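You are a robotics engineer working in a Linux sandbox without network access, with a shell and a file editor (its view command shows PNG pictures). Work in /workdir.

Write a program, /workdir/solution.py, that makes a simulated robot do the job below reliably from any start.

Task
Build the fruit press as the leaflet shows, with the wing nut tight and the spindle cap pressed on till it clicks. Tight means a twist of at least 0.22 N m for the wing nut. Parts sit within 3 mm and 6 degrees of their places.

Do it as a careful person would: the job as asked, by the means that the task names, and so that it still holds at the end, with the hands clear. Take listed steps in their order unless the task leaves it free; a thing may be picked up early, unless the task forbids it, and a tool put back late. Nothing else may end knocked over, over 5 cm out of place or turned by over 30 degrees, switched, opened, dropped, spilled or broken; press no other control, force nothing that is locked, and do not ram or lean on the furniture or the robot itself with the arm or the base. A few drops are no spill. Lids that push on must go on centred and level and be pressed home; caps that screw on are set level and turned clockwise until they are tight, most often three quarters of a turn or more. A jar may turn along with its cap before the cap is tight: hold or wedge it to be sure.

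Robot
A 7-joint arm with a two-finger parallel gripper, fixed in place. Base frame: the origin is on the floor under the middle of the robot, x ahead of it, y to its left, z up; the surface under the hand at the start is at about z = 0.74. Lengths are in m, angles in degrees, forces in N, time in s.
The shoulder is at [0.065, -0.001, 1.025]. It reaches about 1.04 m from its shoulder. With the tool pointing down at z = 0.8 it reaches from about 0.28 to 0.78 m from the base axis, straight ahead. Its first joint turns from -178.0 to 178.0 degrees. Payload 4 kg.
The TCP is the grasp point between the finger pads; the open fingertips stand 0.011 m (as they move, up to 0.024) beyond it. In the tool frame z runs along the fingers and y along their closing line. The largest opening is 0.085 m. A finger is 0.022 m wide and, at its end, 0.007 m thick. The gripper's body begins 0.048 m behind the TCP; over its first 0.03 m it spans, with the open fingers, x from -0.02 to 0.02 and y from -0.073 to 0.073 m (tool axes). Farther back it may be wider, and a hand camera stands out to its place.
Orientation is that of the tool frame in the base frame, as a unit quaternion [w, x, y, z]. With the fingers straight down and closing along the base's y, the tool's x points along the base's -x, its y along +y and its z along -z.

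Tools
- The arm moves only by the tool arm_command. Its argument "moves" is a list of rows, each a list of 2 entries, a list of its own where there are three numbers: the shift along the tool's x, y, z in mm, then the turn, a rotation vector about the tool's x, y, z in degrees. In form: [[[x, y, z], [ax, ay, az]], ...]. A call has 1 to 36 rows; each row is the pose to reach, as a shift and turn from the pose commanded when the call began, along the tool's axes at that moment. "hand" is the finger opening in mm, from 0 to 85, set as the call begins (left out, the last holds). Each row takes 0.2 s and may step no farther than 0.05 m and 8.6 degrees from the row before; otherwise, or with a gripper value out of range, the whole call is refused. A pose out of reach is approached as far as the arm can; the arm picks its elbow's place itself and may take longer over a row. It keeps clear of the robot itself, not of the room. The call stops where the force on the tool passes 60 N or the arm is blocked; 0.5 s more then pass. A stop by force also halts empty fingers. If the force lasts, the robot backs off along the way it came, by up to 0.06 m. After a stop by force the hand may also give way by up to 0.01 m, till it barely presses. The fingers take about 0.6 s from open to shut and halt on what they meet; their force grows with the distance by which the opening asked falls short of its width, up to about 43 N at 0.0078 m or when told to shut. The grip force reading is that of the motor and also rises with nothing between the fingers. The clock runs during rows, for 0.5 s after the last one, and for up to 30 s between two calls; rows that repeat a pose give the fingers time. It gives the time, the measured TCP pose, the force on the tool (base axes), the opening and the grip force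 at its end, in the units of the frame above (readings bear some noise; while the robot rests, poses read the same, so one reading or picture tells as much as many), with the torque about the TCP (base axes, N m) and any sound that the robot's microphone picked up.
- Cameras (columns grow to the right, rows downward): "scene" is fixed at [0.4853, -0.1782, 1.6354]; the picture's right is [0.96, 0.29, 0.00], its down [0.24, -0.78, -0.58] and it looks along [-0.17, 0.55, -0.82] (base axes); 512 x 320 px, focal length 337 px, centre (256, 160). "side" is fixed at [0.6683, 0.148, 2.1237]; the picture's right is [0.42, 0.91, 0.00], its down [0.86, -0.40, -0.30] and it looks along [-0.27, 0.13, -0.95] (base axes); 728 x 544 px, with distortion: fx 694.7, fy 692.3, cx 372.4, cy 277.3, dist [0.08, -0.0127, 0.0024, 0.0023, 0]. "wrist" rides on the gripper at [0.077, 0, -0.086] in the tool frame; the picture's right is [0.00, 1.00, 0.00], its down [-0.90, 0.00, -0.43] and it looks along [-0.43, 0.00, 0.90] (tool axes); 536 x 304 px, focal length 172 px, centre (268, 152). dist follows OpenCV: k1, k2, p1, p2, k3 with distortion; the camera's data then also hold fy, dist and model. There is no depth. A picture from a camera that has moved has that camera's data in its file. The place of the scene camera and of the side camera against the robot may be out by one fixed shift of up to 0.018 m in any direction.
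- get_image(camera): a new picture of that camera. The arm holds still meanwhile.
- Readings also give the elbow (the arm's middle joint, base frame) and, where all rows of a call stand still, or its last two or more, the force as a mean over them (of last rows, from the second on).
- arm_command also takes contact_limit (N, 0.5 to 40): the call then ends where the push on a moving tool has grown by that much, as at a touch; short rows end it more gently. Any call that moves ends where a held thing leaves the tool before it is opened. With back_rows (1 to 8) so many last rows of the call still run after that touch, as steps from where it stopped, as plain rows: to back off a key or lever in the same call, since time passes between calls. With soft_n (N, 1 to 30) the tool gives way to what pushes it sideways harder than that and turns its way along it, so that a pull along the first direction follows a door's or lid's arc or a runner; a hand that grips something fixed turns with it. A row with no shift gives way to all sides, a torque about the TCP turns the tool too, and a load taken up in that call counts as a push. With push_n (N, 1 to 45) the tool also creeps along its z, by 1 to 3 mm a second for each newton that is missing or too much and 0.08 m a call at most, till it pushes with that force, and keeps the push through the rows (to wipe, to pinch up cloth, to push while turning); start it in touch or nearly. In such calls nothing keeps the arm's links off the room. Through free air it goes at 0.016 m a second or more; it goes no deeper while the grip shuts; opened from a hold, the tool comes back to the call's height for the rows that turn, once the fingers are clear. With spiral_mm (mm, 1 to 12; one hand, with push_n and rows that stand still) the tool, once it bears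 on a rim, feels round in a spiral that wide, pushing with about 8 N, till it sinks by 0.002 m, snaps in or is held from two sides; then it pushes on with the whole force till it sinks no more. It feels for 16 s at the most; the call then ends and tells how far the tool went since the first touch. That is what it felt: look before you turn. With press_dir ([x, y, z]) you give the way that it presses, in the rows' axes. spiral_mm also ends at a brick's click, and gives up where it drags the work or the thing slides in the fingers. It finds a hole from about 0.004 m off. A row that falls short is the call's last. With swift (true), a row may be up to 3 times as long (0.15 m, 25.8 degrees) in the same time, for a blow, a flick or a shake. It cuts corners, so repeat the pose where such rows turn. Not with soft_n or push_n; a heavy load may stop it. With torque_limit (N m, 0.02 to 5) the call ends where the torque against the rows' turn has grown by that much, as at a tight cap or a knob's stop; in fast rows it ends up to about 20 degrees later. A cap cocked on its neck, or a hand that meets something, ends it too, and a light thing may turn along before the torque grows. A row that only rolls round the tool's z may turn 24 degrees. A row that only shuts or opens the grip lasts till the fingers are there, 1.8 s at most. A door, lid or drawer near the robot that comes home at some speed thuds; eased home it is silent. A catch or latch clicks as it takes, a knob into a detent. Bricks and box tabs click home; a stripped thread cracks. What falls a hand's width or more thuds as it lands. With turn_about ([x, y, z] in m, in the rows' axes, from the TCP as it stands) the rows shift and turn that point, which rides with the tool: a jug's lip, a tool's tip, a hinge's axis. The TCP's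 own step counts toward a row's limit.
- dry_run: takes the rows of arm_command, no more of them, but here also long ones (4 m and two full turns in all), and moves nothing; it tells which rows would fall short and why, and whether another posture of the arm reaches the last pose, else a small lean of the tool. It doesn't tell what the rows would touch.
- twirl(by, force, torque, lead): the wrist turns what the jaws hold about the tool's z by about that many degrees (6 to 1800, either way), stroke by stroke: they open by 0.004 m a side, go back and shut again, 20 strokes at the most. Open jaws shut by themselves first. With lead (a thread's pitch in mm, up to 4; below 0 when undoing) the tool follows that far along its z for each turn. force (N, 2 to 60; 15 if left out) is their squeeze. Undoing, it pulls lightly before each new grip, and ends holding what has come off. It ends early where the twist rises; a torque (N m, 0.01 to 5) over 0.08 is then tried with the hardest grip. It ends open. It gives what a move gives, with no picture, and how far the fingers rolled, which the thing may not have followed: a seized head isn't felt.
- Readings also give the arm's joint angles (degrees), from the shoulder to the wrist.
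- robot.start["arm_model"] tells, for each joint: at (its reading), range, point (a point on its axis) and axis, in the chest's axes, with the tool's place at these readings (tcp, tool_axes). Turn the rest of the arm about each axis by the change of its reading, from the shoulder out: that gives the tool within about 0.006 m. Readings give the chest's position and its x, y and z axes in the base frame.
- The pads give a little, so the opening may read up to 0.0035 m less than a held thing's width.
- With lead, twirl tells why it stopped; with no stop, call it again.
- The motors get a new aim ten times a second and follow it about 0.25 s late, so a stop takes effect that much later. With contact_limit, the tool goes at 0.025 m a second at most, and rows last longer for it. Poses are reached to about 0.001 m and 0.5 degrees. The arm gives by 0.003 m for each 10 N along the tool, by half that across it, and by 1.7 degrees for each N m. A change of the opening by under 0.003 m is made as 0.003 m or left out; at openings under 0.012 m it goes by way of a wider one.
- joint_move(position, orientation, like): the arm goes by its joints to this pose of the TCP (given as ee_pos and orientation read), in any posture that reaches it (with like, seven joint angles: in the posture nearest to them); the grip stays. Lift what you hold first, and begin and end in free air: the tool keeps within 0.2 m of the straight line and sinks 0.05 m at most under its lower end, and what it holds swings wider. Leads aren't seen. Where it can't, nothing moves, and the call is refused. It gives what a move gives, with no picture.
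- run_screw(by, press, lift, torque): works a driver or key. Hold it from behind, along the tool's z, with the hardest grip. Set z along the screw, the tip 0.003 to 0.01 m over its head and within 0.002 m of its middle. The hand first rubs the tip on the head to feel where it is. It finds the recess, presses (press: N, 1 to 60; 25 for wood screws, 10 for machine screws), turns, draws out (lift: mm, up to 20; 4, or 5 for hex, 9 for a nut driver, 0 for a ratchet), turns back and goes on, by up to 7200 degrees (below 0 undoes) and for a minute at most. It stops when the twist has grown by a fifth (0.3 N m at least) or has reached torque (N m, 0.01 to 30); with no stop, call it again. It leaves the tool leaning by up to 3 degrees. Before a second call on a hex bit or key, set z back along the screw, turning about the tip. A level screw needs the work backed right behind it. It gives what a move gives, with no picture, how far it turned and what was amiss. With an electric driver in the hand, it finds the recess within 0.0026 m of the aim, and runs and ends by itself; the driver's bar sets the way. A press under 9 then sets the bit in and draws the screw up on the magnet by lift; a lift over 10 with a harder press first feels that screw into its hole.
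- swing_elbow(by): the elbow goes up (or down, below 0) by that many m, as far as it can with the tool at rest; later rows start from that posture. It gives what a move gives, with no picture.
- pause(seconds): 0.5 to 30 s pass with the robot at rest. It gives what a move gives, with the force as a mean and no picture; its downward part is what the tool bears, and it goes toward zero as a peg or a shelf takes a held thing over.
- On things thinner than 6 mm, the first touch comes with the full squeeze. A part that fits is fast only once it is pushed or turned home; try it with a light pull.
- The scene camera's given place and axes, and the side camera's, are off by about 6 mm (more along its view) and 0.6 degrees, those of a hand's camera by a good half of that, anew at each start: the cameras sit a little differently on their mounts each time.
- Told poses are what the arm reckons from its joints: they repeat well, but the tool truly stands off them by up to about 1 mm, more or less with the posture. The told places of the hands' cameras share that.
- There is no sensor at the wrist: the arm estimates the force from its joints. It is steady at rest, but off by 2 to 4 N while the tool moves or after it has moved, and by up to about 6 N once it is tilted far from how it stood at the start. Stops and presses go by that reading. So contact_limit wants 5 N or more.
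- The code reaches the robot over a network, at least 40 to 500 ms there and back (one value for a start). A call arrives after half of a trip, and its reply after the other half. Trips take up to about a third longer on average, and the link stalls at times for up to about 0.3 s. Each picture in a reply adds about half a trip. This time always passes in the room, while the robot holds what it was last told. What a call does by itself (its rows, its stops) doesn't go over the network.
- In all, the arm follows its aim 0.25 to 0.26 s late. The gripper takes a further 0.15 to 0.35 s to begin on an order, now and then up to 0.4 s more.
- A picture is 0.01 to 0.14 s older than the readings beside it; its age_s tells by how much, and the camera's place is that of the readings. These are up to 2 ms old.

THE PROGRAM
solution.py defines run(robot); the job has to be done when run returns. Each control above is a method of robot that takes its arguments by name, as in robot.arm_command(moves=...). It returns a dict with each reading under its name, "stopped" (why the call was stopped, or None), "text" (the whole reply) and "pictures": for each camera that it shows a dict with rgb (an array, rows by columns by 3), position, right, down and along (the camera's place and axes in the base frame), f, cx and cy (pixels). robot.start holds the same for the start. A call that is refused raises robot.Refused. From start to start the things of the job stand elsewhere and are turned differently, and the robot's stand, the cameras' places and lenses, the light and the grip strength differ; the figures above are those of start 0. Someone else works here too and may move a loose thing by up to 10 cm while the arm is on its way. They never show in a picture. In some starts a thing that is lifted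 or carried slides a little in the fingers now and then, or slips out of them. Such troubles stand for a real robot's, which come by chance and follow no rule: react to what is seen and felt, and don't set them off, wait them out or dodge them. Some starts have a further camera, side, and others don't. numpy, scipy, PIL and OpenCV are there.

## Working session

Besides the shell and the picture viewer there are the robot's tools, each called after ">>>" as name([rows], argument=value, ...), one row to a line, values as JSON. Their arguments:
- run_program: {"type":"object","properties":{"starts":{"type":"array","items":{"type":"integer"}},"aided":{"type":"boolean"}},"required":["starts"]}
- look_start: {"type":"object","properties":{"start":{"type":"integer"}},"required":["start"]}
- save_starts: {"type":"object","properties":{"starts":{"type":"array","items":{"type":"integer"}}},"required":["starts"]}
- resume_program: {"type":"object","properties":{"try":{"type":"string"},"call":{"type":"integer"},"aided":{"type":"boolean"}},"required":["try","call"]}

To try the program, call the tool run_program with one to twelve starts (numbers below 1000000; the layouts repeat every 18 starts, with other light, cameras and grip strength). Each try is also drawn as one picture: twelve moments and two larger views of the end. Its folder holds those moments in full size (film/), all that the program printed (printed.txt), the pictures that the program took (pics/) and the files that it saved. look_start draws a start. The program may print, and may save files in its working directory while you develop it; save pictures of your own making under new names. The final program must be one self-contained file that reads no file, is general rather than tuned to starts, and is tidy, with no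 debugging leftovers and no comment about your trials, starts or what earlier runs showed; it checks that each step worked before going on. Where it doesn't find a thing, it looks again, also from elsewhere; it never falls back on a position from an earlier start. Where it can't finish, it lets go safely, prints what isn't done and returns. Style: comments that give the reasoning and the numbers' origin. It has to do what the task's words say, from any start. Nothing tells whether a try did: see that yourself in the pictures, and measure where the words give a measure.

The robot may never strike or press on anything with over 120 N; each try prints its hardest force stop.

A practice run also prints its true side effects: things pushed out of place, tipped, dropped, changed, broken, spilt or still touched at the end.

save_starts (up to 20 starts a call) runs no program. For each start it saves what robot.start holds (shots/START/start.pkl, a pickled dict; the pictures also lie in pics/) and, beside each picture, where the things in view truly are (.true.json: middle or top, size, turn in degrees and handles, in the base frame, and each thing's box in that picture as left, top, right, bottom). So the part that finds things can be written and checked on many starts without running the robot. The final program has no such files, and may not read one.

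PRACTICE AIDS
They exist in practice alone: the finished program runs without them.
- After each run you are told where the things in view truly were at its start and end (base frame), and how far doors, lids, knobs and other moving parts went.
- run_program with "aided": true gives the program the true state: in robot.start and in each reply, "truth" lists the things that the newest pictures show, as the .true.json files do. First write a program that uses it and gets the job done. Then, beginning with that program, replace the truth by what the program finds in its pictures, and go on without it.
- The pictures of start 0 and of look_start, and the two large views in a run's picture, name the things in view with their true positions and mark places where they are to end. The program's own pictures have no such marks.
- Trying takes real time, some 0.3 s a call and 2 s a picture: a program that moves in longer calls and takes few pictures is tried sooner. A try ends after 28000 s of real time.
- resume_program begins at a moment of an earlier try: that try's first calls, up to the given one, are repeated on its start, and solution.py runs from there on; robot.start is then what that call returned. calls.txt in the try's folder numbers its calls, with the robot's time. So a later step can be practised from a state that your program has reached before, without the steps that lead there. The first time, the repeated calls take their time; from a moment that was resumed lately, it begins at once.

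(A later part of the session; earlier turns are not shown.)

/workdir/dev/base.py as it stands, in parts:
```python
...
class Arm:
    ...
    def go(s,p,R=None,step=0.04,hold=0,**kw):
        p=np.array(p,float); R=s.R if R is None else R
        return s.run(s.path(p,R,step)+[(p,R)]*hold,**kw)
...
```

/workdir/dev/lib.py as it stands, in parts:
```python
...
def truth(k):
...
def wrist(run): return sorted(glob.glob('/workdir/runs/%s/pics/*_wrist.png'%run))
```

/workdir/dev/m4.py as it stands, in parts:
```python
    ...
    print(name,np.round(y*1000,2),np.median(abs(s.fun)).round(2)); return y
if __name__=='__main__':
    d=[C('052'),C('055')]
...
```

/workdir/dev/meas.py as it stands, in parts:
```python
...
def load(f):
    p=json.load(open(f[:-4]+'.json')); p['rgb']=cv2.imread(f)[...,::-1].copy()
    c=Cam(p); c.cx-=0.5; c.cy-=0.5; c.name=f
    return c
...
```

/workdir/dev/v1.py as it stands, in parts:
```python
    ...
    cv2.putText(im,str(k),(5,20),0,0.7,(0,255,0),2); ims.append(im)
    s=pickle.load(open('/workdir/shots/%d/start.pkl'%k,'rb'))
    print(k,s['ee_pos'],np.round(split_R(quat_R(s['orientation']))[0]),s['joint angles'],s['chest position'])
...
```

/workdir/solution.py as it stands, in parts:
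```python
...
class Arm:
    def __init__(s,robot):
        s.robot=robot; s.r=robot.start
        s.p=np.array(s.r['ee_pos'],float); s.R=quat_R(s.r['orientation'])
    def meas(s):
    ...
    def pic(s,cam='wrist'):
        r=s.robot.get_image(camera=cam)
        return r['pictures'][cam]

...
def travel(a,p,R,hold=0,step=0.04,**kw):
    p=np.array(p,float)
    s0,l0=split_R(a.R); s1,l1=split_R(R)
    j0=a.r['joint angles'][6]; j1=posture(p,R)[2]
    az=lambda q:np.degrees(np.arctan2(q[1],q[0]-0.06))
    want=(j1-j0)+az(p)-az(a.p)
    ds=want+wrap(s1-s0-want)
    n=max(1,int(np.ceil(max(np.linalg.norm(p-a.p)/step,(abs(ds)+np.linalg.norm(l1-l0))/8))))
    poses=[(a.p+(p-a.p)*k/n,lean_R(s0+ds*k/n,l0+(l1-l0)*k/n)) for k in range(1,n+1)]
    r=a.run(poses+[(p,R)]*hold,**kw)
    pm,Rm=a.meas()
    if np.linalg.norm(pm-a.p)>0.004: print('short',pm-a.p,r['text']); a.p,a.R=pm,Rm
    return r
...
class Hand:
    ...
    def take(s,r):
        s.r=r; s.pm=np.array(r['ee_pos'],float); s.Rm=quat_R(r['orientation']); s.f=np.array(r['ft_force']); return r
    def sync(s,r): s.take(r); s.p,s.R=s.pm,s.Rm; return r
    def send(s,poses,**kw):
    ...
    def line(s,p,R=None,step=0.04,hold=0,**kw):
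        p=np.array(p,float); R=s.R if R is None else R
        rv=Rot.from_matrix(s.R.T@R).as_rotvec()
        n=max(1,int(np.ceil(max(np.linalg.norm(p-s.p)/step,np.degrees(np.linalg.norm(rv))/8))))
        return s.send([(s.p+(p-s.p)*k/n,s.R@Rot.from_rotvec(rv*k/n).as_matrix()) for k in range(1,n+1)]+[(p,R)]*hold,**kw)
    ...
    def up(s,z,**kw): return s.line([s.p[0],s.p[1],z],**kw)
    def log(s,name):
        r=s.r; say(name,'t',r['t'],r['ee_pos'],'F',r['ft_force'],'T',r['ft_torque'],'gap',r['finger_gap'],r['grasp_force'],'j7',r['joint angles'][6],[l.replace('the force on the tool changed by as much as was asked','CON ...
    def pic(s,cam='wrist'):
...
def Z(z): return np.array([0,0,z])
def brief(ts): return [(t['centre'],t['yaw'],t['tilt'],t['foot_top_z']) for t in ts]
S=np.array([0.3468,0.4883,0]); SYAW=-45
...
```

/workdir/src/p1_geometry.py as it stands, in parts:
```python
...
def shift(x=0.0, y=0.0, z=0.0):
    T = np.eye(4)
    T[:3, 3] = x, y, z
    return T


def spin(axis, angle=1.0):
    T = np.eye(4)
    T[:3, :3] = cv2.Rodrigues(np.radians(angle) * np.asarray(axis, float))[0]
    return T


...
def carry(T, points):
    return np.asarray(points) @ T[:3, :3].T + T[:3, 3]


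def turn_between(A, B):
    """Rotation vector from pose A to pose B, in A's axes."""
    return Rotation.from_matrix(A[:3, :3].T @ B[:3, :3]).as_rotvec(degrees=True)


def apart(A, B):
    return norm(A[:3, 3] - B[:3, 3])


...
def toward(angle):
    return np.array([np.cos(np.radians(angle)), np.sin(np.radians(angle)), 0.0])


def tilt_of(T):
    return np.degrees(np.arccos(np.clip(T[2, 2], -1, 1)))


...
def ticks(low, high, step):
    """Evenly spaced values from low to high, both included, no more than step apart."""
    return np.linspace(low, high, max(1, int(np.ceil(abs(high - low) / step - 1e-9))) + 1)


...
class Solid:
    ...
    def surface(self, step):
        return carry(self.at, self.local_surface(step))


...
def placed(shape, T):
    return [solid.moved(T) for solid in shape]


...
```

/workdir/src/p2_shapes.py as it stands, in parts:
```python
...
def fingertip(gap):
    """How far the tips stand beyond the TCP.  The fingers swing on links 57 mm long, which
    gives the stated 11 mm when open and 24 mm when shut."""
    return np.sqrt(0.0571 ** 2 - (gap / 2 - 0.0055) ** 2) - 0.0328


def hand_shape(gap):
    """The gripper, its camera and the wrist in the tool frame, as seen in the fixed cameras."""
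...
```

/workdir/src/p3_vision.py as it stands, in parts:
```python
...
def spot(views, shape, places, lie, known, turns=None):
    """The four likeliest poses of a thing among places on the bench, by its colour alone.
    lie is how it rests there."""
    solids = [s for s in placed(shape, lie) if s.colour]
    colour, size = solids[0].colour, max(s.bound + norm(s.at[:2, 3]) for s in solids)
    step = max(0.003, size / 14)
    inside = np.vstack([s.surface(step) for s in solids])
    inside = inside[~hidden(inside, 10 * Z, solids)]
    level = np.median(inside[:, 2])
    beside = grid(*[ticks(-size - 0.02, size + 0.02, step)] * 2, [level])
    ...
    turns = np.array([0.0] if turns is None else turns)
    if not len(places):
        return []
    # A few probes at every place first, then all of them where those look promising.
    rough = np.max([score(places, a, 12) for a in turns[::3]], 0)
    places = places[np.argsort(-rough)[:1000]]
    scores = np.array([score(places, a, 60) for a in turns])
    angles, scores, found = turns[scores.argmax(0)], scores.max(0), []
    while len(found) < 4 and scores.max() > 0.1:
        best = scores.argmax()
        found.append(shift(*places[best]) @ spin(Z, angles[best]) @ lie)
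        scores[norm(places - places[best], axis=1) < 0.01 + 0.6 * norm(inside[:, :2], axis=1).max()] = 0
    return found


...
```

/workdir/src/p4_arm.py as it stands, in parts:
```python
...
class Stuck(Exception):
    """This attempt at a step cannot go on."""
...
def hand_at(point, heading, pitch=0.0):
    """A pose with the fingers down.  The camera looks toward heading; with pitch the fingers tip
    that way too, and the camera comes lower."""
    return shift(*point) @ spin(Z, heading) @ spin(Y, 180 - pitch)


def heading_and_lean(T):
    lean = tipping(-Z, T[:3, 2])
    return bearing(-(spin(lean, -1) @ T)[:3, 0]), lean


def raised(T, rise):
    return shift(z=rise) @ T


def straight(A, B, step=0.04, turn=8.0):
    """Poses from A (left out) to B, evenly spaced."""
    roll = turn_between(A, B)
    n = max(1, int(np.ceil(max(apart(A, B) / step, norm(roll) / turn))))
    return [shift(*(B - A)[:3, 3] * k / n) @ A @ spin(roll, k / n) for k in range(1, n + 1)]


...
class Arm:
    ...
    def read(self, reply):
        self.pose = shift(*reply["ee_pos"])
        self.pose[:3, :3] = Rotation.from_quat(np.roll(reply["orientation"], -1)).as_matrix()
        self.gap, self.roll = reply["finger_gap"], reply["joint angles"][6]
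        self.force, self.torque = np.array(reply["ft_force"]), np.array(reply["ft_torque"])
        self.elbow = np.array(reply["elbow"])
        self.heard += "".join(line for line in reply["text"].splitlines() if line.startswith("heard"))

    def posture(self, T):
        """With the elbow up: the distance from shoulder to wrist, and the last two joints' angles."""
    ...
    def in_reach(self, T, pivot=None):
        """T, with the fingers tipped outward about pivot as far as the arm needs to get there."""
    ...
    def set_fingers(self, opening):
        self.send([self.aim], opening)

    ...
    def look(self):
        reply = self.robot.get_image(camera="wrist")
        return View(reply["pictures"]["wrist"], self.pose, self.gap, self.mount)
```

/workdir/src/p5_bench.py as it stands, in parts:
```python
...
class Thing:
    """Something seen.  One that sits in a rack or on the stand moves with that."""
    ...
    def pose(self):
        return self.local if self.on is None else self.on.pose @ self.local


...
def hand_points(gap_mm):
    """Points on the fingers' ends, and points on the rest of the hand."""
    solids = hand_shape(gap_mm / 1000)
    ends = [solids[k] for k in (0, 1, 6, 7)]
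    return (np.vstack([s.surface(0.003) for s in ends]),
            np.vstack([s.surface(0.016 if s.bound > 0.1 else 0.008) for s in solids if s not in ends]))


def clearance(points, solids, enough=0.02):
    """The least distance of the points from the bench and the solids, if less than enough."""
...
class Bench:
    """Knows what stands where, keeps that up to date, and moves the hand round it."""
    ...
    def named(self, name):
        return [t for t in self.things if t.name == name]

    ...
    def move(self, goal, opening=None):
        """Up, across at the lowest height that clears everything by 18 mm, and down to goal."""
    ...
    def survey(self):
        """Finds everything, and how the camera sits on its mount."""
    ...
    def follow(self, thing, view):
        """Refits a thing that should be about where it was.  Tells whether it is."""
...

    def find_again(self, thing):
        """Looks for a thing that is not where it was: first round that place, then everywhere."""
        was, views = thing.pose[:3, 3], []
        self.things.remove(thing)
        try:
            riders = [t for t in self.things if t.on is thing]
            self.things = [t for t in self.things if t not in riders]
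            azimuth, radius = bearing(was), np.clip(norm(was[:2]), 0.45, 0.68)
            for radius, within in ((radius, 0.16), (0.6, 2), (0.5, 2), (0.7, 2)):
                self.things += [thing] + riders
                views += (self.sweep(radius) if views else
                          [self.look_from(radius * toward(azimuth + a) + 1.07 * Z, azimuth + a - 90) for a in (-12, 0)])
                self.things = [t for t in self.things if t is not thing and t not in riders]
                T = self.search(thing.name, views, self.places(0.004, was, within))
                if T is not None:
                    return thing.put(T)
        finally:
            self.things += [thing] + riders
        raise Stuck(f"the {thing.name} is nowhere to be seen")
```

```bash
cd /workdir/src && sed -i 's/while len(found) < 4 and/while len(found) < 8 and/; s/The four likeliest/The eight likeliest/' p3_vision.py && cat > p6_plan.py <<'EOF'
# ------------------------------------------------------------------------------- choosing grips

class Hold:
    """A way to grip a part.  tip is where the middle of the fingertips' lower end comes to lie
    in the part's frame; the fingers close along its y."""

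    def __init__(self, width, tip, pitch, heading=0, wider=0.024, cost=0.0):
        self.width, self.opening, self.cost = width, width + wider, cost
        self.tool = hand_at(tip, heading, pitch) @ shift(z=-fingertip(width))


def axial_holds(width, low, pitches, cost=0.0):
    """Grips across a part's axis, with the pads' lowest corner at the height low."""
    return [Hold(width, (0.014 * np.sin(np.radians(p)), 0, low + 0.011 * abs(np.sin(np.radians(p)))), p, cost=cost * abs(p))
            for p in pitches]


ANY_WAY, BOTH_WAYS = np.arange(0, 360, 15), (0, 180)

# For each part: its grips, the turns about its axis that leave it looking the same, the turns
# it may have in the press, the height of its underside there, and the height at which that
# first meets what it goes into or over.
#   The spindle stands far out of the disc and plate, so the hand takes them aslant, beside it.
#   The staves stand under 6 mm apart on the inside, so the pads keep to their outer part.
PARTS = {
    "disc": (axial_holds(0.024, 0.006, (38, 45)), ANY_WAY, ANY_WAY, 0.042, SPINDLE_TOP),
    "stave": ([Hold(0.022, (0.0085, 0, 0.081), p, h, 0.014, 0.03 * abs(p)) for h in BOTH_WAYS for p in range(-24, 25, 6)],
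              BOTH_WAYS, (0,), SLOT_FLOOR, SLOT_MOUTH),
    "hoop": ([Hold(0.016, (0.008 * np.sin(np.radians(p)), y, 0.004 + 0.011 * abs(np.sin(np.radians(p)))), p, wider=0.02,
                   cost=0.01 * abs(p)) for y in (-0.0605, 0.0605) for p in (-28, -20, -10, 0, 10, 20, 28)],
             ANY_WAY, ANY_WAY, 0.124, 0.137),
    "plate": (axial_holds(0.024, 0.062, (30, 38, 45)), ANY_WAY, ANY_WAY, 0.066, SPINDLE_TOP),
    "block": (axial_holds(0.032, 0.003, (-20, -10, -5, 0, 5, 10, 20), 0.03), BOTH_WAYS, BOTH_WAYS, 0.151, SPINDLE_TOP),
    "collar": (axial_holds(0.032, 0.002, (-10, 0, 10, 20), 0.05), ANY_WAY, ANY_WAY, 0.171, SPINDLE_TOP),
    "nut": (axial_holds(0.024, 0.0025, (0,)), BOTH_WAYS, ANY_WAY, 0.191, SPINDLE_TOP),
    "cap": (axial_holds(0.021, 0.0025, (-10, 0, 10, 20), 0.05), ANY_WAY, ANY_WAY, 0.205, SPINDLE_TOP),
}


def awkwardness(arm, T, gaps, solids, guided, rise):
    """The cost of bringing the hand straight down to T from rise above it, with the fingers at
    either of the gaps.  Over the last stretch, guided long, the part cannot lean.
    0 is comfortable; from 10 on, the hand touches something or the arm falls short."""
    def lean(P):
        return norm(turn_between(P, arm.in_reach(P)))

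    _, bend, roll = arm.posture(T)
    cost = 4 * lean(T) + 1.5 * lean(raised(T, guided)) + 0.02 * lean(raised(T, rise))
    cost += 0.5 * max(0, abs(roll) - ROLL + 10) + 0.3 * max(0, 25 - bend)   # a straight wrist swings wildly
    if cost > 60:
        return cost + 100
    path = [arm.in_reach(raised(T, z)) for z in ticks(0, rise, 0.02)]
    ends, rest = (np.vstack([carry(P, hand_points(round(1000 * gap))[k]) for P in path for gap in gaps]) for k in (0, 1))
    return (cost + np.interp(clearance(ends, solids, 0.008), (-0.003, 0, 0.001, 0.008), (40, 10, 1, 0))
            + np.interp(clearance(rest, solids), (-0.003, 0.002, 0.005, 0.02), (60, 10, 2, 0)))


class Planner:
    """Chooses how to take a part so that the same grip also suits its place in the press."""

    def __init__(self, bench):
        self.bench, self.arm = bench, bench.arm

    def takings(self, part):
        """Per grip and turn: the cost, and the hand's pose in the part's frame."""
        holds, turns = PARTS[part.name][:2]
        solids, guided = self.bench.solids(part), 0.016 if part.on else 0.002
        poses = [[spin(Z, a) @ hold.tool for a in turns] for hold in holds]
        return [[(hold.cost + awkwardness(self.arm, part.pose @ G, (hold.width, hold.opening), solids, guided, 0.06), G)
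                 for G in row] for hold, row in zip(holds, poses)]

    def placings(self, name, seat):
        """Per grip and turn: the cost, and the part's pose in the stand's frame."""
        holds, _, turns, low, entry = PARTS[name]
        stand, solids = self.bench.stand.pose, self.bench.solids()
        return [[(awkwardness(self.arm, stand @ P @ hold.tool, (hold.width + release(name),), solids, entry - low, entry - low + 0.02), P)
                 for P in (seat @ spin(Z, a) for a in turns)] for hold in holds]

    def pair(self, part, takings, placings):
        """The cheapest grip for both ends: cost, hold, pose in the part's frame, and seat."""
        options = []
        for hold, takes, places in zip(PARTS[part.name][0], takings, placings):
            takes = [(c, G, self.arm.posture(part.pose @ G)[2]) for c, G in takes]
            places = [(c, P, self.arm.posture(self.bench.stand.pose @ P @ hold.tool)[2]) for c, P in places]
            # Of equally good ways, take the one with the least rolling of the wrist.
            options += [(a + b + abs(first - last) / 400 + abs(first - self.arm.roll) / 1000, hold, G, P)
                        for a, G, first in takes for b, P, last in places]
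        return min(options, key=lambda option: option[0])

    def choose(self, part, seat):
        return self.pair(part, self.takings(part), self.placings(part.name, seat))

    def share_out(self, staves, seats):
        """A stave for each of the seats.  Far staves need a leaning hand, which not all slots allow."""
        placings = [self.placings("stave", seat) for seat in seats]
        costs = [[self.pair(stave, takings, p)[0] for p in placings] for stave in staves for takings in [self.takings(stave)]]
        return [staves[k] for k in linear_sum_assignment(np.transpose(costs))[1]]


def release(name):
    """How much the fingers open to let go.  Between staves there is room for the smallest step only."""
    return {"stave": 0.002, "hoop": 0.008}.get(name, 0.012)


EOF
cat > ../dev/t10.py <<'EOF'
from lib import *
class R: pass
def world(k):
    r=R(); r.start=pickle.load(open('/workdir/shots/%d/start.pkl'%k,'rb')); a=Arm(r); b=Bench(a); tr=truth(k)
    b.stand=Thing('stand',tr['stand'][0]); b.things=[b.stand]
    S=b.stand.pose[:3,3]; b.things.append(Thing('leaflet',shift(*(S+0.245*toward(47)))@spin(Z,47)))
    for n in('disc','hoop','plate','block','collar'):
        if n in tr: b.things.append(Thing(n,tr[n][0]))
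    groups=[]
    for s in tr['stave']:
        for g in groups:
            if abs((inv(g[0])@s)[1,3])<0.01: g.append(s); break
        else: groups.append([s])
    for g in groups:
        xs=sorted((inv(g[0])@s)[0,3] for s in g)
        rk=Thing('rack',g[0]@shift((xs[0]+xs[-1])/2 if xs[-1]-xs[0]>0.21 else xs[-1]-0.11,0,-0.006)); b.things.append(rk)
        for p in POCKETS: s=Thing('stave',shift()); s.put(rk.pose@p,rk); b.things.append(s)
    return b
def desc(b,part,pl):
    c,h,G,P=pl; A=part.pose@G; B=b.stand.pose@P@h.tool
    return '%s %.1f p%.0f j%.0f/%.0f'%(part.name[:3],c,np.degrees(np.arcsin(h.tool[2,0]))*-1,b.arm.posture(A)[2],b.arm.posture(B)[2])
if __name__=='__main__':
  for k in map(int,sys.argv[1:]):
    b=world(k); pl=Planner(b); out=[]; t=time.time()
    def do(part,seat):
        p=pl.choose(part,seat); out.append(desc(b,part,p)); part.put(b.stand.pose@p[3],b.stand)
    do(b.named('disc')[0],shift(z=0.042))
    for s,seat in zip(pl.share_out(b.named('stave'),SLOTS),SLOTS): do(s,seat)
    for n in('hoop','plate','block','collar','nut','cap'):
        if not b.named(n): b.things.append(Thing(n,shift(0.3,0.25,0.74)))
        do(b.named(n)[0],shift(z=PARTS[n][3]))
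    print(k,round(time.time()-t),'s',' | '.join(out))
EOF
cd ../dev; python3 t10.py 0 5
```

```text
0 9 s dis 0.9 p45 j26/23 | sta 0.3 p-6 j136/89 | sta 4.0 p24 j103/-54 | sta 5.7 p18 j120/-36 | sta 6.7 p12 j9/-12 | sta 6.6 p12 j10/13 | sta 5.5 p18 j9/36 | sta 3.7 p24 j85/54 | sta 3.6 p24 j91/71 | sta 3.7 p24 j116/91 | sta 5.5 p-18 j21/-32 | sta 5.5 p24 j9/-131 | sta 3.9 p24 j9/-91 | hoo 2.4 p-28 j112/112 | pla 0.8 p38 j47/52 | blo 2.8 p-5 j1/80 | col 1.2 p0 j79/75 | nut 2.3 p0 j134/135 | cap 1.6 p-10 j141/140
5 7 s dis 1.0 p45 j26/51 | sta 0.4 p-6 j20/1 | sta 4.4 p-24 j49/61 | sta 4.5 p-24 j67/89 | sta 6.1 p-18 j-37/104 | sta 18.2 p-6 j-24/-57 | sta 21.9 p-6 j-28/-28 | sta 25.0 p-12 j-24/1 | sta 22.7 p-6 j27/29 | sta 18.1 p-6 j21/59 | sta 4.0 p-24 j42/-105 | sta 3.6 p24 j109/92 | sta 3.6 p24 j118/122 | hoo 2.4 p28 j119/129 | pla 0.8 p38 j97/98 | blo 2.2 p-5 j64/1 | col 1.8 p-10 j-5/1 | nut 4.2 p0 j134/136 | cap 1.8 p10 j47/117
```

```bash
cd /workdir/dev && cat > t11.py <<'EOF'
from t10 import *
b=world(5); a=b.arm; S=b.stand.pose
b.named('disc')[0].put(S@shift(z=0.042),b.stand)
far=max(range(12),key=lambda k:norm((S@SLOTS[k])[:2,3]-a.shoulder[:2]))
st=b.named('stave')
st[0].put(S@SLOTS[(far+1)%12],b.stand); st[1].put(S@SLOTS[far-1],b.stand)
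solids=b.solids()
for h in PARTS['stave'][0]:
    T=S@SLOTS[far]@h.tool; hs=hand_shape(0.024)
    e,r=hand_points(24)
    per=[round(1e3*clearance(carry(T,s.surface(0.003)),solids),1) for s in hs]
    print(np.round(h.tool[:3,2],2),np.round(h.tool[0,0],1),'lean',round(norm(turn_between(T,a.in_reach(T))),1),'ends',round(1e3*clearance(carry(T,e),solids),1),'rest',round(1e3*clearance(carry(T,r),solids),1),[float(x) for x in per[2:6]+per[12:]])
EOF
python3 t11.py
```

```text
[-0.41  0.   -0.91] -0.9 lean 33.6 ends 0.8 rest 20.0 [20.0, 20.0, 20.0, 20.0, 20.0, 20.0, 20.0, 20.0, 20.0, 20.0, 20.0]
[-0.31  0.   -0.95] -1.0 lean 27.2 ends 0.6 rest 20.0 [20.0, 20.0, 20.0, 20.0, 20.0, 20.0, 20.0, 20.0, 20.0, 20.0, 20.0]
[-0.21  0.   -0.98] -1.0 lean 20.8 ends 0.4 rest 20.0 [20.0, 20.0, 20.0, 20.0, 20.0, 20.0, 20.0, 20.0, 20.0, 20.0, 20.0]
[-0.1   0.   -0.99] -1.0 lean 14.4 ends 0.3 rest 20.0 [20.0, 20.0, 20.0, 20.0, 20.0, 20.0, 20.0, 20.0, 20.0, 20.0, 20.0]
[ 0.  0. -1.] -1.0 lean 7.9 ends -0.0 rest 15.0 [20.0, 20.0, 20.0, 20.0, 20.0, 20.0, 20.0, 20.0, 20.0, 20.0, 15.0]
[ 0.1   0.   -0.99] -1.0 lean 1.5 ends -0.7 rest 10.1 [20.0, 20.0, 20.0, 20.0, 20.0, 20.0, 20.0, 20.0, 20.0, 20.0, 10.1]
[ 0.21  0.   -0.98] -1.0 lean 0.0 ends -1.2 rest 11.1 [20.0, 20.0, 20.0, 20.0, 20.0, 11.1, 17.6, 20.0, 20.0, 20.0, 16.8]
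[ 0.31  0.   -0.95] -1.0 lean 0.0 ends -2.0 rest 1.4 [19.3, 11.9, 20.0, 20.0, 10.9, 0.7, 10.7, 20.0, 20.0, 20.0, 20.0]
[ 0.41  0.   -0.91] -0.9 lean 0.0 ends -3.2 rest -2.6 [18.1, 3.8, 20.0, 20.0, 1.7, -3.5, 7.0, 20.0, 20.0, 20.0, 20.0]
[ 0.41 -0.   -0.91] 0.9 lean 0.0 ends -3.2 rest -2.6 [18.1, 3.8, 20.0, 20.0, 1.7, -3.5, 7.0, 20.0, 3.0, 20.0, 20.0]
[ 0.31 -0.   -0.95] 1.0 lean 0.0 ends -2.0 rest 1.2 [19.3, 11.9, 20.0, 20.0, 10.9, 0.7, 10.6, 20.0, -0.4, 20.0, 20.0]
[ 0.21 -0.   -0.98] 1.0 lean 0.0 ends -1.2 rest 4.9 [20.0, 20.0, 20.0, 20.0, 20.0, 11.1, 17.6, 20.0, 4.2, 20.0, 20.0]
[ 0.1  -0.   -0.99] 1.0 lean 1.5 ends -0.7 rest 10.8 [20.0, 20.0, 20.0, 20.0, 20.0, 20.0, 20.0, 20.0, 10.8, 20.0, 20.0]
[-0.  0. -1.] 1.0 lean 7.9 ends -0.0 rest 18.8 [20.0, 20.0, 20.0, 20.0, 20.0, 20.0, 20.0, 20.0, 18.6, 20.0, 20.0]
[-0.1   0.   -0.99] 1.0 lean 14.4 ends 0.3 rest 20.0 [20.0, 20.0, 20.0, 20.0, 20.0, 20.0, 20.0, 20.0, 20.0, 20.0, 20.0]
[-0.21  0.   -0.98] 1.0 lean 20.8 ends 0.4 rest 20.0 [20.0, 20.0, 20.0, 20.0, 20.0, 20.0, 20.0, 20.0, 20.0, 20.0, 20.0]
[-0.31  0.   -0.95] 1.0 lean 27.2 ends 0.6 rest 20.0 [20.0, 20.0, 20.0, 20.0, 20.0, 20.0, 20.0, 20.0, 20.0, 20.0, 20.0]
[-0.41  0.   -0.91] 0.9 lean 33.6 ends 0.8 rest 20.0 [20.0, 20.0, 20.0, 20.0, 20.0, 20.0, 20.0, 20.0, 20.0, 20.0, 20.0]
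```

```bash
cd /workdir && grep -E "^(in|slot|stave grip|over slot)" runs/008_start0/log.txt | cut -c1-150
```

```text
stave grip t 36.7 [0.5246, 0.3169, 0.8502] F [0.7, 0.1, 1.6] T [-0.07, 0.15, -0.02] gap 0.022 43.0 j7 35.3 []
over slot t 44.6 [0.4055, 0.5037, 0.9033] F [1.6, 0.9, 0.4] T [-0.14, 0.27, -0.11] gap 0.022 43.1 j7 -27.7 []
in t 46.8 [0.4059, 0.5048, 0.8982] F [-0.5, -0.2, 0.5] T [-0.04, -0.03, 0.01] gap 0.022 42.5 j7 -27.8 ['stopped in row 7: CONTACT']
slot 15 depth 2.0
stave grip t 56.0 [0.4936, 0.2861, 0.8501] F [0.8, -0.1, -0.1] T [-0.07, 0.14, -0.04] gap 0.022 43.0 j7 36.7 []
over slot t 65.7 [0.3904, 0.5327, 0.9032] F [-0.1, -0.1, 0.0] T [-0.06, -0.02, 0.01] gap 0.022 43.1 j7 -1.9 []
in t 68.0 [0.3903, 0.5327, 0.8978] F [-1.0, -0.7, 1.3] T [-0.08, -0.12, -0.01] gap 0.022 43.0 j7 -1.8 ['stopped in row 8: CONTACT']
slot 45 depth 2.4
stave grip t 78.3 [0.4654, 0.2576, 0.851] F [-1.1, 0.3, 1.9] T [-0.12, -0.11, 0.06] gap 0.022 43.0 j7 28.3 []
over slot t 87.5 [0.3639, 0.5524, 0.9037] F [0.6, -0.2, 1.0] T [0.06, 0.08, 0.08] gap 0.022 42.7 j7 21.4 []
in t 90.5 [0.3634, 0.5524, 0.8867] F [-0.1, 0.2, 2.1] T [-0.02, -0.12, 0.14] gap 0.022 42.4 j7 21.4 ['stopped in row 11: CONTACT']
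slot 75 depth 14.0
stave grip t 100.3 [0.4348, 0.2269, 0.8501] F [-0.8, -0.1, 1.7] T [-0.15, -0.12, 0.05] gap 0.022 42.7 j7 30.3 []
over slot t 109.0 [0.3291, 0.5525, 0.9036] F [0.0, -0.7, 2.1] T [-0.01, 0.03, -0.04] gap 0.022 43.1 j7 46.2 []
in t 112.2 [0.3289, 0.5527, 0.8883] F [-0.4, -1.5, 10.8] T [-0.27, 0.14, -0.09] gap 0.022 42.9 j7 46.2 []
slot 105 depth 12.4
stave grip t 122.5 [0.3916, 0.1834, 0.8516] F [-0.6, -0.5, 1.4] T [0.07, -0.02, 0.13] gap 0.022 42.5 j7 33.6 []
over slot t 131.4 [0.2997, 0.5356, 0.9043] F [0.5, -1.6, -0.8] T [0.18, 0.02, -0.1] gap 0.022 42.5 j7 -93.3 []
in t 133.4 [0.2991, 0.5355, 0.8991] F [0.5, -0.8, 0.1] T [0.08, 0.17, 0.02] gap 0.022 42.4 j7 -93.4 ['stopped in row 6: CONTACT']
slot 135 depth 1.6
stave grip t 143.7 [0.3614, 0.1529, 0.8506] F [0.1, -0.5, 1.3] T [0.09, 0.05, 0.01] gap 0.022 42.5 j7 26.0 []
over slot t 152.3 [0.2839, 0.5059, 0.9038] F [0.1, -0.5, -0.5] T [0.04, 0.03, 0.07] gap 0.022 42.9 j7 -74.9 []
in t 154.4 [0.2832, 0.5053, 0.8989] F [-0.2, -0.7, 1.5] T [-0.1, 0.04, 0.04] gap 0.022 42.7 j7 -74.9 ['stopped in row 6: CONTACT']
slot 165 depth 1.8
stave grip t 164.3 [0.2106, 0.6745, 0.8503] F [0.3, 0.8, 0.0] T [-0.21, 0.09, -0.02] gap 0.022 42.3 j7 -46.4 []
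over slot t 173.2 [0.2782, 0.4705, 0.9035] F [-0.8, -0.7, -0.6] T [0.0, -0.15, 0.03] gap 0.022 42.8 j7 -59.0 []
in t 176.6 [0.2779, 0.4694, 0.8862] F [1.2, -0.4, 1.1] T [-0.03, 0.0, -0.04] gap 0.022 43.3 j7 -59.5 ['stopped in row 12: CONTACT']
slot 195 depth 14.0
stave grip t 187.5 [0.1747, 0.6476, 0.8502] F [0.3, 0.5, 0.4] T [-0.17, 0.03, -0.04] gap 0.022 42.4 j7 -51.5 []
over slot t 196.0 [0.2962, 0.4378, 0.9026] F [-0.5, 0.4, 0.5] T [-0.1, -0.07, -0.08] gap 0.022 42.9 j7 -23.0 []
in t 199.4 [0.2968, 0.4384, 0.8858] F [0.3, -1.7, 1.8] T [0.09, 0.0, 0.05] gap 0.022 42.7 j7 -23.0 ['stopped in row 12: CONTACT']
slot 225 depth 14.4
stave grip t 210.3 [0.1435, 0.6238, 0.8507] F [-0.6, -0.5, 2.2] T [0.04, -0.06, -0.08] gap 0.022 42.6 j7 -46.3 []
over slot t 218.6 [0.3291, 0.4241, 0.9033] F [0.2, -0.7, 0.7] T [0.0, 0.1, -0.08] gap 0.022 43.0 j7 13.3 []
in t 222.1 [0.3297, 0.4245, 0.8869] F [-1.0, 0.1, 1.6] T [-0.1, -0.1, 0.09] gap 0.022 42.9 j7 13.0 ['stopped in row 12: CONTACT']
slot 255 depth 13.8
stave grip t 231.5 [0.1089, 0.5972, 0.851] F [0.6, -0.3, 0.7] T [-0.05, 0.0, 0.02] gap 0.022 43.0 j7 -48.9 []
over slot t 240.0 [0.3646, 0.4249, 0.9033] F [0.3, 0.1, 0.5] T [0.01, 0.04, -0.03] gap 0.022 42.6 j7 44.2 []
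in t 242.1 [0.3644, 0.4248, 0.8996] F [-0.1, -0.4, 1.0] T [-0.11, -0.04, -0.08] gap 0.022 42.6 j7 44.1 ['stopped in row 6: CONTACT']
slot 285 depth 1.1
stave grip t 253.2 [0.0729, 0.5723, 0.8511] F [1.2, -1.1, 0.4] T [0.15, 0.16, -0.03] gap 0.022 42.6 j7 -50.9 []
over slot t 262.4 [0.3936, 0.4411, 0.904] F [-0.2, -0.5, 1.2] T [-0.02, 0.04, 0.02] gap 0.022 42.8 j7 73.6 []
in t 264.4 [0.3938, 0.4415, 0.901] F [-0.8, -1.0, 0.7] T [0.01, -0.12, -0.09] gap 0.022 42.6 j7 73.6 ['stopped in row 6: CONTACT']
slot 315 depth -0.3
stave grip t 274.7 [0.0517, 0.5543, 0.851] F [-0.2, 0.2, -0.4] T [-0.03, -0.07, -0.03] gap 0.022 43.0 j7 -51.5 []
over slot t 283.5 [0.4111, 0.472, 0.9036] F [-0.5, -0.7, -0.2] T [0.05, -0.05, 0.06] gap 0.022 42.6 j7 -59.7 []
in t 286.9 [0.4114, 0.4713, 0.8869] F [0.2, 0.2, 1.2] T [-0.15, 0.1, 0.07] gap 0.022 42.8 j7 -59.5 ['stopped in row 12: CONTACT']
slot 345 depth 13.8
```

```bash
cd /workdir/src && python3 - <<'EOF'
s=open('p6_plan.py').read()
s=s.replace('''    "stave": ([Hold(0.022, (0.0085, 0, 0.081), p, h, 0.014, 0.03 * abs(p)) for h in BOTH_WAYS for p in range(-24, 25, 6)],
''','''    "stave": ([Hold(0.022, (0.009 + max(0, 0.0002 * p * side), 0, 0.081), p, 90 - 90 * side, 0.014, 0.06 * abs(p))
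               for side in (1, -1) for p in (-24, -18, -14, -10, -5, 0, 5, 10, 14, 18, 24)],
''')
s=s.replace("(-0.003, 0, 0.001, 0.008), (40, 10, 1, 0)","(-0.003, -0.001, 0, 0.008), (40, 10, 1.5, 0)")
open('p6_plan.py','w').write(s)
EOF
cat > p7_job.py <<'EOF'
# ------------------------------------------------------------------------------------- the work

TOUCH = 9   # N; well over the 2 to 4 N by which the force reading wanders


class Builder:
    def __init__(self, robot):
        self.arm = Arm(robot)
        self.bench = Bench(self.arm)
        self.planner = Planner(self.bench)

    def descend(self, T, rise, force=TOUCH):
        """Comes straight down to T from rise above it.  Tells whether a touch ended that early."""
        path = [self.arm.in_reach(raised(T, z)) for z in ticks(rise, 0, 0.005)]
        return self.arm.send(straight(self.arm.aim, path[0], 0.005) + path[1:], contact_limit=force)

    def ascend(self, rise):
        start = self.arm.aim
        self.arm.send([self.arm.in_reach(raised(start, z)) for z in ticks(0, rise, 0.012)[1:]])

    def take(self, part, seat):
        """Picks a part up.  Gives the hold, and the part's pose on the stand that suits it."""
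        arm, bench = self.arm, self.bench
        for _ in range(6):
            cost, hold, grip, turned = self.planner.choose(part, seat)
            was, goal = part.pose, part.pose @ grip
            top = max(s.high[2] for s in placed(part.shape, was))
            rise = top + 0.02 - carry(goal, hand_points(round(1000 * hold.opening))[0])[:, 2].min()
            bench.move(raised(goal, rise), hold.opening)
            view = arm.look()
            arm.rest()
            if part.on and not bench.follow(part.on, view):
                bench.find_again(part.on)
            elif not bench.follow(part, view):
                bench.find_again(part)
            elif apart(was, part.pose) < 0.008:
                if not self.descend(part.pose @ grip, rise):
                    arm.set_fingers(0)
                    if abs(arm.gap - hold.width) < 0.004:
                        bench.held = part
                        part.put(inv(grip))
                        self.ascend(0.024)
                        return hold, turned
                    arm.set_fingers(hold.opening)
                self.ascend(rise)
        raise Stuck(f"the {part.name} could not be gripped")

    def follow_held(self, view):
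        """Sees how the part lies in the fingers.  It can slide along the pads and turn on them."""
        part, pads = self.bench.held, view.tool @ shift(z=fingertip(view.gap) - 0.007)
        T, share = fit([view], part.shape, view.tool @ part.local, (0.001, 0.0003, 0.001, 0.3, 1, 0.3), pivot=pads)
        part.put(inv(view.tool) @ T)
        return share

    def lower(self, part, seat):
        """Lowers the held part into or over what takes it, till it rests on its seat."""
        arm, bench = self.arm, self.bench
        way = PARTS[part.name][4] - seat[2, 3]

        def home():
            return bench.stand.pose @ seat @ inv(part.local)

        bench.move(raised(home(), way + 0.01))
        for miss in [(0, 0)] * 2 + [0.001 * toward(a)[:2] for a in (0, 180, 90, 270)]:
            view = arm.look()
            arm.rest()
            self.follow_held(view)
            if not bench.follow(bench.stand, view):
                raise Stuck("the stand has moved")
            goal = shift(*seat[:3, :2] @ miss) @ home()
            arm.line(arm.in_reach(raised(goal, way + 0.003)))
            self.descend(raised(goal, -0.004), way + 0.007)
            short = (inv(bench.stand.pose @ seat) @ arm.pose @ part.local)[2, 3]
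            if short < 0.002:
                return
            self.ascend(way + 0.01 - short)
        raise Stuck(f"the {part.name} does not go home")

    def let_go(self, part, hold, seat):
        arm, bench = self.arm, self.bench
        arm.set_fingers(hold.width + release(part.name))
        bench.held = None
        part.put(bench.stand.pose @ seat, on=bench.stand)
        self.ascend(PARTS[part.name][4] - seat[2, 3] + 0.02)

    def is_seated(self, part):
        view = self.arm.look()
        self.bench.follow(self.bench.stand, view)
        T, share = fit([view], part.shape, part.pose, (0.001, 0.001, 0.001, 1, 1, 2), self.bench.solids(part))
        return True

    def screw_down(self, nut):
        """Turns the nut down the thread in half turns, till the twist shows that it is tight."""
        arm, turned = self.arm, 0.0
        axis = self.bench.stand.pose[:3, 3]

        def upright(turn, sink=0.0):
            return hand_at((*axis[:2], arm.pose[2, 3] - sink), heading_and_lean(arm.pose)[0] - turn)

        def turn(angle, step, **limits):
            start, before = arm.aim, heading_and_lean(arm.pose)[0]
            stopped = arm.send([start @ spin(Z, a) @ shift(z=THREAD * a / 360 * (angle > 0)) for a in ticks(0, angle, step)[1:]], **limits)
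            return stopped, (before - heading_and_lean(arm.pose)[0] + 90) % 360 - 90

        def regrip():
            arm.set_fingers(0.07)
            arm.rest()
            back = upright(-180)
            turn(-180, 23)
            arm.line(back)
            arm.set_fingers(0)

        arm.line(upright(0, 0.001))
        for _ in range(40):
            if arm.roll < -20:
                regrip()
            stopped, angle = turn(min(180, arm.roll + ROLL), 20 if turned < 1750 else 8, torque_limit=0.3)
            turned += angle
            for _ in range(8 if stopped else 0):
                if abs(arm.torque[2]) > 0.4:
                    return
                arm.send([arm.aim @ spin(Z, 4)] * 3)
        raise Stuck("the wing nut does not get tight")

    def press_on(self, cap):
        arm = self.arm
        for _ in range(10):
            if "snap" in arm.heard or arm.force[2] > 32:
                break
            arm.send([raised(arm.aim, -0.0015)] * 2)
        arm.line(raised(arm.pose, 0.001))

    def fit_part(self, part, seat):
        for _ in range(4):
            try:
                hold, turned = self.take(part, seat)
                self.arm.heard = ""
                self.lower(part, turned)
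                if part.name == "nut":
                    self.screw_down(part)
                    turned = raised(turned, -0.01)
                if part.name == "cap":
                    self.press_on(part)
                self.let_go(part, hold, turned)
                if self.is_seated(part):
                    return
            except Slipped:
                self.bench.held = None
                part.put(self.arm.pose @ part.local)
                self.arm.rest()
                self.ascend(0.05)
                self.bench.find_again(part)
        raise Stuck(f"the {part.name} could not be fitted")

    def build(self):
        bench = self.bench
        bench.survey()
        for name in PARTS:
            if name == "stave":
                for stave, slot in zip(self.planner.share_out(bench.named(name), SLOTS), SLOTS):
                    self.fit_part(stave, slot)
            else:
                self.fit_part(bench.named(name)[0], shift(z=PARTS[name][3]))
        self.ascend(0.05)


THREAD = 0.00175


def run(robot):
    builder = Builder(robot)
    try:
        builder.build()
        print("The fruit press is built.")
    except Stuck as trouble:
        print("Not done:", trouble)
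EOF
cat > ../dev/hook.py <<'EOF'


# ---- practice logging (not part of the final program)
import pickle as _pickle, time as _time, traceback as _tb
np.set_printoptions(suppress=True, linewidth=220, precision=4)
_S = {"n": 0, "t": 0.0, "truth": None, "rec": [], "depth": 0}
def say(*a):
    with open("log.txt", "a") as f: print("%3d %5.1f" % (_S["n"], _S["t"]), *a, file=f)
def _mm(v): return np.round(1000 * np.asarray(v), 1).tolist()
def _d(A, B): return _mm((inv(A) @ B)[:3, 3]), np.round(turn_between(A, B), 1).tolist()
class _Robot:
    def __init__(s, r): s.r, s.start, s.Refused = r, r.start, r.Refused
    def __getattr__(s, name):
        def call(**kw):
            out = getattr(s.r, name)(**kw); _S["n"] += 1; _S["t"] = out.get("t", _S["t"]); _S["reply"] = out
            if name == "get_image": _S["truth"] = out.get("truth")
            return out
        return call
def _true(name, near):
    t = _S["truth"]
    if not t: return None
    t = t["things"] if isinstance(t, dict) else t
    t = [x for x in t if x["name"].split()[-1] == name]
    if not t: return None
    x = min(t, key=lambda x: norm(np.array(x["centre"]) - near))
    return x["centre"], x["yaw"], x["tilt"], x["foot_top_z"]
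def _wrap(cls, name, after):
    if not hasattr(cls, name): return
    old = getattr(cls, name)
    def new(self, *a, **k):
        before = after(self, None, *a, first=True, **k)
        out = old(self, *a, **k)
        after(self, out, *a, first=False, before=before, **k)
        return out
    setattr(cls, name, new)
_read = Arm.read
def _read2(self, reply):
    _read(self, reply); self.reply = reply
Arm.read = _read2
_send = Arm.send
def _send2(self, poses, opening=None, **limits):
    try: return _send(self, poses, opening, **limits)
    finally:
        r = self.reply; extra = [l[:60] for l in r["text"].split("\n") if l.split(":")[0] not in ("t","ee_pos","orientation","ft_force","ft_torque","finger_gap","grasp_force","joint angles","elbow","chest position","chest axes","joints allow a turn about the tool's z of","mean force")]
        st, b, ro = self.posture(self.pose)
        say("   send", len(poses), opening, limits or "", r["ee_pos"], "err", _mm((self.pose - poses[-1])[:3, 3]), round(norm(turn_between(self.pose, poses[-1])), 1), "F", r["ft_force"], "Tz", r["ft_torque"][2], "gap", r["finger_gap"],
            "d%.3f j6 %.0f/%.0f j7 %.0f/%.0f j3 %.0f" % (st, b, r["joint angles"][5], ro, self.roll, r["joint angles"][2]), extra or "")
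Arm.send = _send2
_look = Arm.look
def _look2(self):
    v = _look(self); v.n = _S["n"]; b = _S.get("bench")
    _S["rec"].append(dict(n=v.n, tool=v.tool, gap=v.gap, mount=self.mount, truth=_S["truth"],
        things=[(t.name, t.pose, b.things.index(t.on) if t.on in b.things else None, t is b.held) for t in b.things]))
    _pickle.dump(_S["rec"], open("rec.pkl", "wb"))
    return v
Arm.look = _look2
_fit = fit
def fit(views, shape, T, *a, **k):
    P, share = _fit(views, shape, T, *a, **k); _S["share"] = round(float(share), 2); return P, share
def _centre(thing, T): return carry(T, (0, 0, max(s.high[2] for s in thing.shape) / 2))
def _follow(self, out, thing, view, *a, first, before=None, **k):
    if first: return thing.pose
    say(" follow", thing.name, out, "share", _S["share"], _d(before, thing.pose), np.round(_centre(thing, thing.pose), 4), _true(thing.name, _centre(thing, thing.pose)) or "")
_wrap(Bench, "follow", _follow)
def _held(self, out, view, *a, first, before=None, **k):
    p = self.bench.held
    if first: return p.local
    c = _centre(p, view.tool @ p.local)
    say(" held", p.name, out, _d(before, p.local), np.round(c, 4), round(tilt_of(view.tool @ p.local), 1), _true(p.name, c) or "")
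_wrap(Builder, "follow_held", _held)
def _choose(self, out, part, *a, first, before=None, **k):
    if not first: say("PLAN", part.name, "cost %.1f pitch %.0f" % (out[0], -np.degrees(np.arcsin(out[1].tool[2, 0]))), np.round(part.pose[:3, 3], 3))
_wrap(Planner, "choose", _choose)
def _again(self, out, thing, *a, first, before=None, **k):
    say("FIND", thing.name, "..." if first else np.round(thing.pose[:3, 3], 4), "" if first else round(tilt_of(thing.pose)))
_wrap(Bench, "find_again", _again)
def _seated(self, out, part, *a, first, before=None, **k):
    if not first: say("SEATED", part.name, out, _S["share"], np.round(_centre(part, part.pose), 4), _true(part.name, _centre(part, part.pose)) or "")
_wrap(Builder, "is_seated", _seated)
def _survey(self, out, first, before=None):
    if first: _S["bench"] = self
    else: say("SURVEY", np.round(self.arm.mount * [1e3, 1e3, 1e3, 1, 1, 1], 2), [(t.name, np.round(t.pose[:2, 3], 3).tolist()) for t in self.things if t.name != "stave"])
_wrap(Bench, "survey", _survey)
_run = run
def run(robot):
    try: _run(_Robot(robot))
    except Exception: say(_tb.format_exc()); print(_tb.format_exc()[-600:])
    say("END")
EOF
cat > ../mk.sh <<'EOF'
#!/bin/bash
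# mk.sh [extra files...]: builds solution.py from the sources
cd /workdir; cat src/p[0-9]*.py "$@" > solution.py; python3 -c "import ast;ast.parse(open('solution.py').read())" && wc -l solution.py
EOF
chmod +x ../mk.sh; ../mk.sh dev/hook.py; cd ../dev; python3 t10.py 0 5 11 17 7
```

```text
1336 solution.py
0 9 s dis 1.0 p45 j26/23 | sta 0.4 p0 j-47/-98 | sta 1.8 p0 j-44/-68 | sta 1.7 p0 j-42/-40 | sta 1.7 p0 j12/-13 | sta 1.6 p0 j13/14 | sta 1.7 p0 j14/41 | sta 1.7 p0 j125/69 | sta 1.7 p0 j128/99 | sta 1.6 p0 j140/130 | sta 1.9 p-5 j12/-19 | sta 1.8 p-5 j20/20 | sta 1.9 p-5 j23/56 | hoo 2.7 p-28 j112/112 | pla 0.8 p38 j47/52 | blo 3.0 p-5 j1/80 | col 1.5 p0 j79/75 | nut 2.6 p0 j134/135 | cap 1.9 p-10 j141/140
5 7 s dis 1.1 p45 j26/51 | sta 0.7 p-10 j21/1 | sta 1.8 p-5 j27/37 | sta 1.9 p-5 j25/70 | sta 1.8 p0 j-25/-83 | sta 3.4 p-5 j-23/-56 | sta 4.1 p-10 j-28/-29 | sta 4.2 p-10 j-23/1 | sta 3.5 p10 j-147/-149 | sta 3.0 p-5 j20/58 | sta 1.8 p0 j21/85 | sta 1.7 p0 j150/116 | sta 1.7 p5 j149/145 | hoo 2.7 p28 j119/129 | pla 0.8 p38 j97/98 | blo 2.4 p-5 j64/1 | col 2.1 p-10 j-5/1 | nut 4.5 p0 j134/136 | cap 2.1 p10 j47/117
11 7 s dis 1.0 p45 j31/44 | sta 2.6 p-10 j-30/-10 | sta 4.0 p-10 j21/21 | sta 3.0 p-5 j16/48 | sta 1.8 p0 j13/75 | sta 1.7 p0 j147/105 | sta 1.6 p0 j149/136 | sta 2.8 p-18 j-30/-18 | sta 2.3 p-10 j-28/28 | sta 1.9 p-5 j20/59 | sta 1.9 p0 j12/-94 | sta 1.8 p0 j11/-65 | sta 3.2 p-5 j-30/-38 | hoo 2.7 p-28 j81/81 | pla 0.8 p38 j85/83 | blo 2.5 p0 j85/-10 | col 1.6 p0 j-12/-10 | nut 2.6 p0 j134/140 | cap 2.0 p10 j47/121
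17 8 s dis 1.0 p45 j35/46 | sta 1.5 p-18 j-28/-28 | sta 1.9 p-5 j-27/18 | sta 1.8 p-5 j26/53 | sta 1.9 p0 j16/-100 | sta 1.8 p0 j-28/-70 | sta 3.0 p-5 j-28/-44 | sta 3.0 p-5 j15/-15 | sta 2.9 p-5 j16/14 | sta 3.0 p-5 j22/42 | sta 1.8 p0 j17/69 | sta 2.5 p-14 j-29/-93 | sta 1.6 p0 j149/130 | hoo 2.7 p28 j100/103 | pla 0.9 p38 j49/74 | blo 2.5 p0 j-56/-16 | col 1.6 p0 j-14/-16 | nut 2.6 p0 j134/134 | cap 2.0 p10 j47/114
7 8 s dis 1.0 p45 j24/24 | sta 0.5 p0 j-11/-90 | sta 1.8 p0 j-9/-61 | sta 1.7 p0 j-10/-33 | sta 1.7 p0 j22/-5 | sta 1.7 p0 j24/22 | sta 1.7 p0 j27/49 | sta 1.8 p0 j30/78 | sta 1.9 p0 j25/108 | sta 1.9 p-5 j-9/-44 | sta 2.4 p-14 j-9/-10 | sta 2.2 p-10 j-9/34 | sta 1.9 p-5 j23/64 | hoo 2.7 p28 j117/109 | pla 0.8 p38 j61/61 | blo 2.4 p5 j145/80 | col 1.6 p0 j124/84 | nut 2.5 p0 j134/129 | cap 1.8 p-10 j131/132
```

>>> run_program(starts=[0,5], aided=true)

```text
start 0: the program ran to its end; ended at 271 s after 137 calls; force stops 0; side effects: fp stave6 is still touched; picture: runs/016_start0/film.png
truly, at the start (base frame, m): press stand middle [0.337, 0.479, 0.847], turned -45.0 degrees; drain disc middle [0.146, 0.418, 0.752], turned -35.0 degrees; pressing plate middle [0.551, 0.105, 0.782], turned -156.0 degrees; basket hoop middle [0.061, 0.736, 0.748], turned -133.0 degrees; pressing block middle [0.426, 0.34, 0.75], turned -136.0 degrees; thrust collar middle [0.205, 0.57, 0.745], turned -10.0 degrees; oak stave middle [0.22, 0.682, 0.793], turned -53.0 degrees; oak stave middle [0.491, 0.283, 0.793], turned -45.0 degrees; oak stave middle [0.115, 0.602, 0.793], turned -53.0 degrees; oak stave middle [0.397, 0.19, 0.793], turned -45.0 degrees; oak stave middle [0.522, 0.314, 0.793], turned -45.0 degrees; oak stave middle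 [0.15, 0.629, 0.793], turned -53.0 degrees; oak stave middle [0.428, 0.221, 0.793], turned -45.0 degrees; oak stave middle [0.045, 0.549, 0.793], turned -53.0 degrees; oak stave middle [0.185, 0.656, 0.793], turned -53.0 degrees; oak stave middle [0.459, 0.252, 0.793], turned -45.0 degrees
truly, at the end (base frame, m): press stand middle [0.337, 0.479, 0.847], turned -45.0 degrees; drain disc middle [0.347, 0.488, 0.794], turned 6.0 degrees; pressing plate middle [0.551, 0.105, 0.782], turned -156.0 degrees; basket hoop middle [0.061, 0.736, 0.748], turned -133.0 degrees; pressing block middle [0.426, 0.34, 0.75], turned -136.0 degrees; thrust collar middle [0.205, 0.57, 0.745], turned -10.0 degrees; oak stave middle [0.22, 0.682, 0.793], turned -53.0 degrees; oak stave middle [0.388, 0.529, 0.829], turned -45.0 degrees; oak stave middle [0.402, 0.473, 0.829], turned -105.0 degrees; oak stave middle [0.397, 0.19, 0.793], turned -45.0 degrees; oak stave middle [0.522, 0.314, 0.793], turned -45.0 degrees; oak stave middle [0.388, 0.447, 0.829], turned -136.0 degrees; oak stave middle [0.363, 0.548, 0.856], turned -15.0 degrees; oak stave middle [0.045, 0.549, 0.793], turned -53.0 degrees; oak stave middle [0.402, 0.503, 0.829], turned -76.0 degrees; oak stave middle [0.459, 0.252, 0.793], turned -45.0 degrees
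Not done: the stave does not go home

start 5: the program ran to its end; ended at 101 s after 48 calls; force stops 0; side effects: fp grid is still touched; picture: runs/016_start5/film.png
truly, at the start (base frame, m): press stand middle [0.488, 0.532, 0.847], turned -129.0 degrees; drain disc middle [0.343, 0.409, 0.752], turned -19.0 degrees; pressing plate middle [0.807, 0.279, 0.782], turned -156.0 degrees; basket hoop middle [0.247, 0.84, 0.748], turned -118.0 degrees; pressing block middle [0.658, 0.126, 0.75], turned -110.0 degrees; thrust collar middle [0.105, 0.545, 0.745], turned -8.0 degrees; oak stave middle [0.363, 0.689, 0.793], turned -45.0 degrees; oak stave middle [0.672, 0.36, 0.793], turned -40.0 degrees; oak stave middle [0.269, 0.596, 0.793], turned -45.0 degrees; oak stave middle [0.587, 0.259, 0.793], turned -40.0 degrees; oak stave middle [0.701, 0.394, 0.793], turned -40.0 degrees; oak stave middle [0.3, 0.627, 0.793], turned -45.0 degrees; oak stave middle [0.616, 0.293, 0.793], turned -40.0 degrees; oak stave middle [0.206, 0.534, 0.793], turned -45.0 degrees; oak stave middle [0.331, 0.658, 0.793], turned -45.0 degrees; oak stave middle [0.644, 0.326, 0.793], turned -40.0 degrees
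truly, at the end (base frame, m): press stand middle [0.488, 0.532, 0.847], turned -129.0 degrees; drain disc middle [0.507, 0.536, 0.967], turned 74.0 degrees; pressing plate middle [0.807, 0.279, 0.782], turned -156.0 degrees; basket hoop middle [0.247, 0.84, 0.748], turned -118.0 degrees; pressing block middle [0.658, 0.126, 0.75], turned -110.0 degrees; thrust collar middle [0.105, 0.545, 0.745], turned -8.0 degrees; oak stave middle [0.363, 0.689, 0.793], turned -45.0 degrees; oak stave middle [0.672, 0.36, 0.793], turned -40.0 degrees; oak stave middle [0.269, 0.596, 0.793], turned -45.0 degrees; oak stave middle [0.587, 0.259, 0.793], turned -40.0 degrees; oak stave middle [0.701, 0.394, 0.793], turned -40.0 degrees; oak stave middle [0.3, 0.627, 0.793], turned -45.0 degrees; oak stave middle [0.616, 0.293, 0.793], turned -40.0 degrees; oak stave middle [0.206, 0.534, 0.793], turned -45.0 degrees; oak stave middle [0.331, 0.658, 0.793], turned -45.0 degrees; oak stave middle [0.644, 0.326, 0.793], turned -40.0 degrees
Not done: the disc does not go home
```

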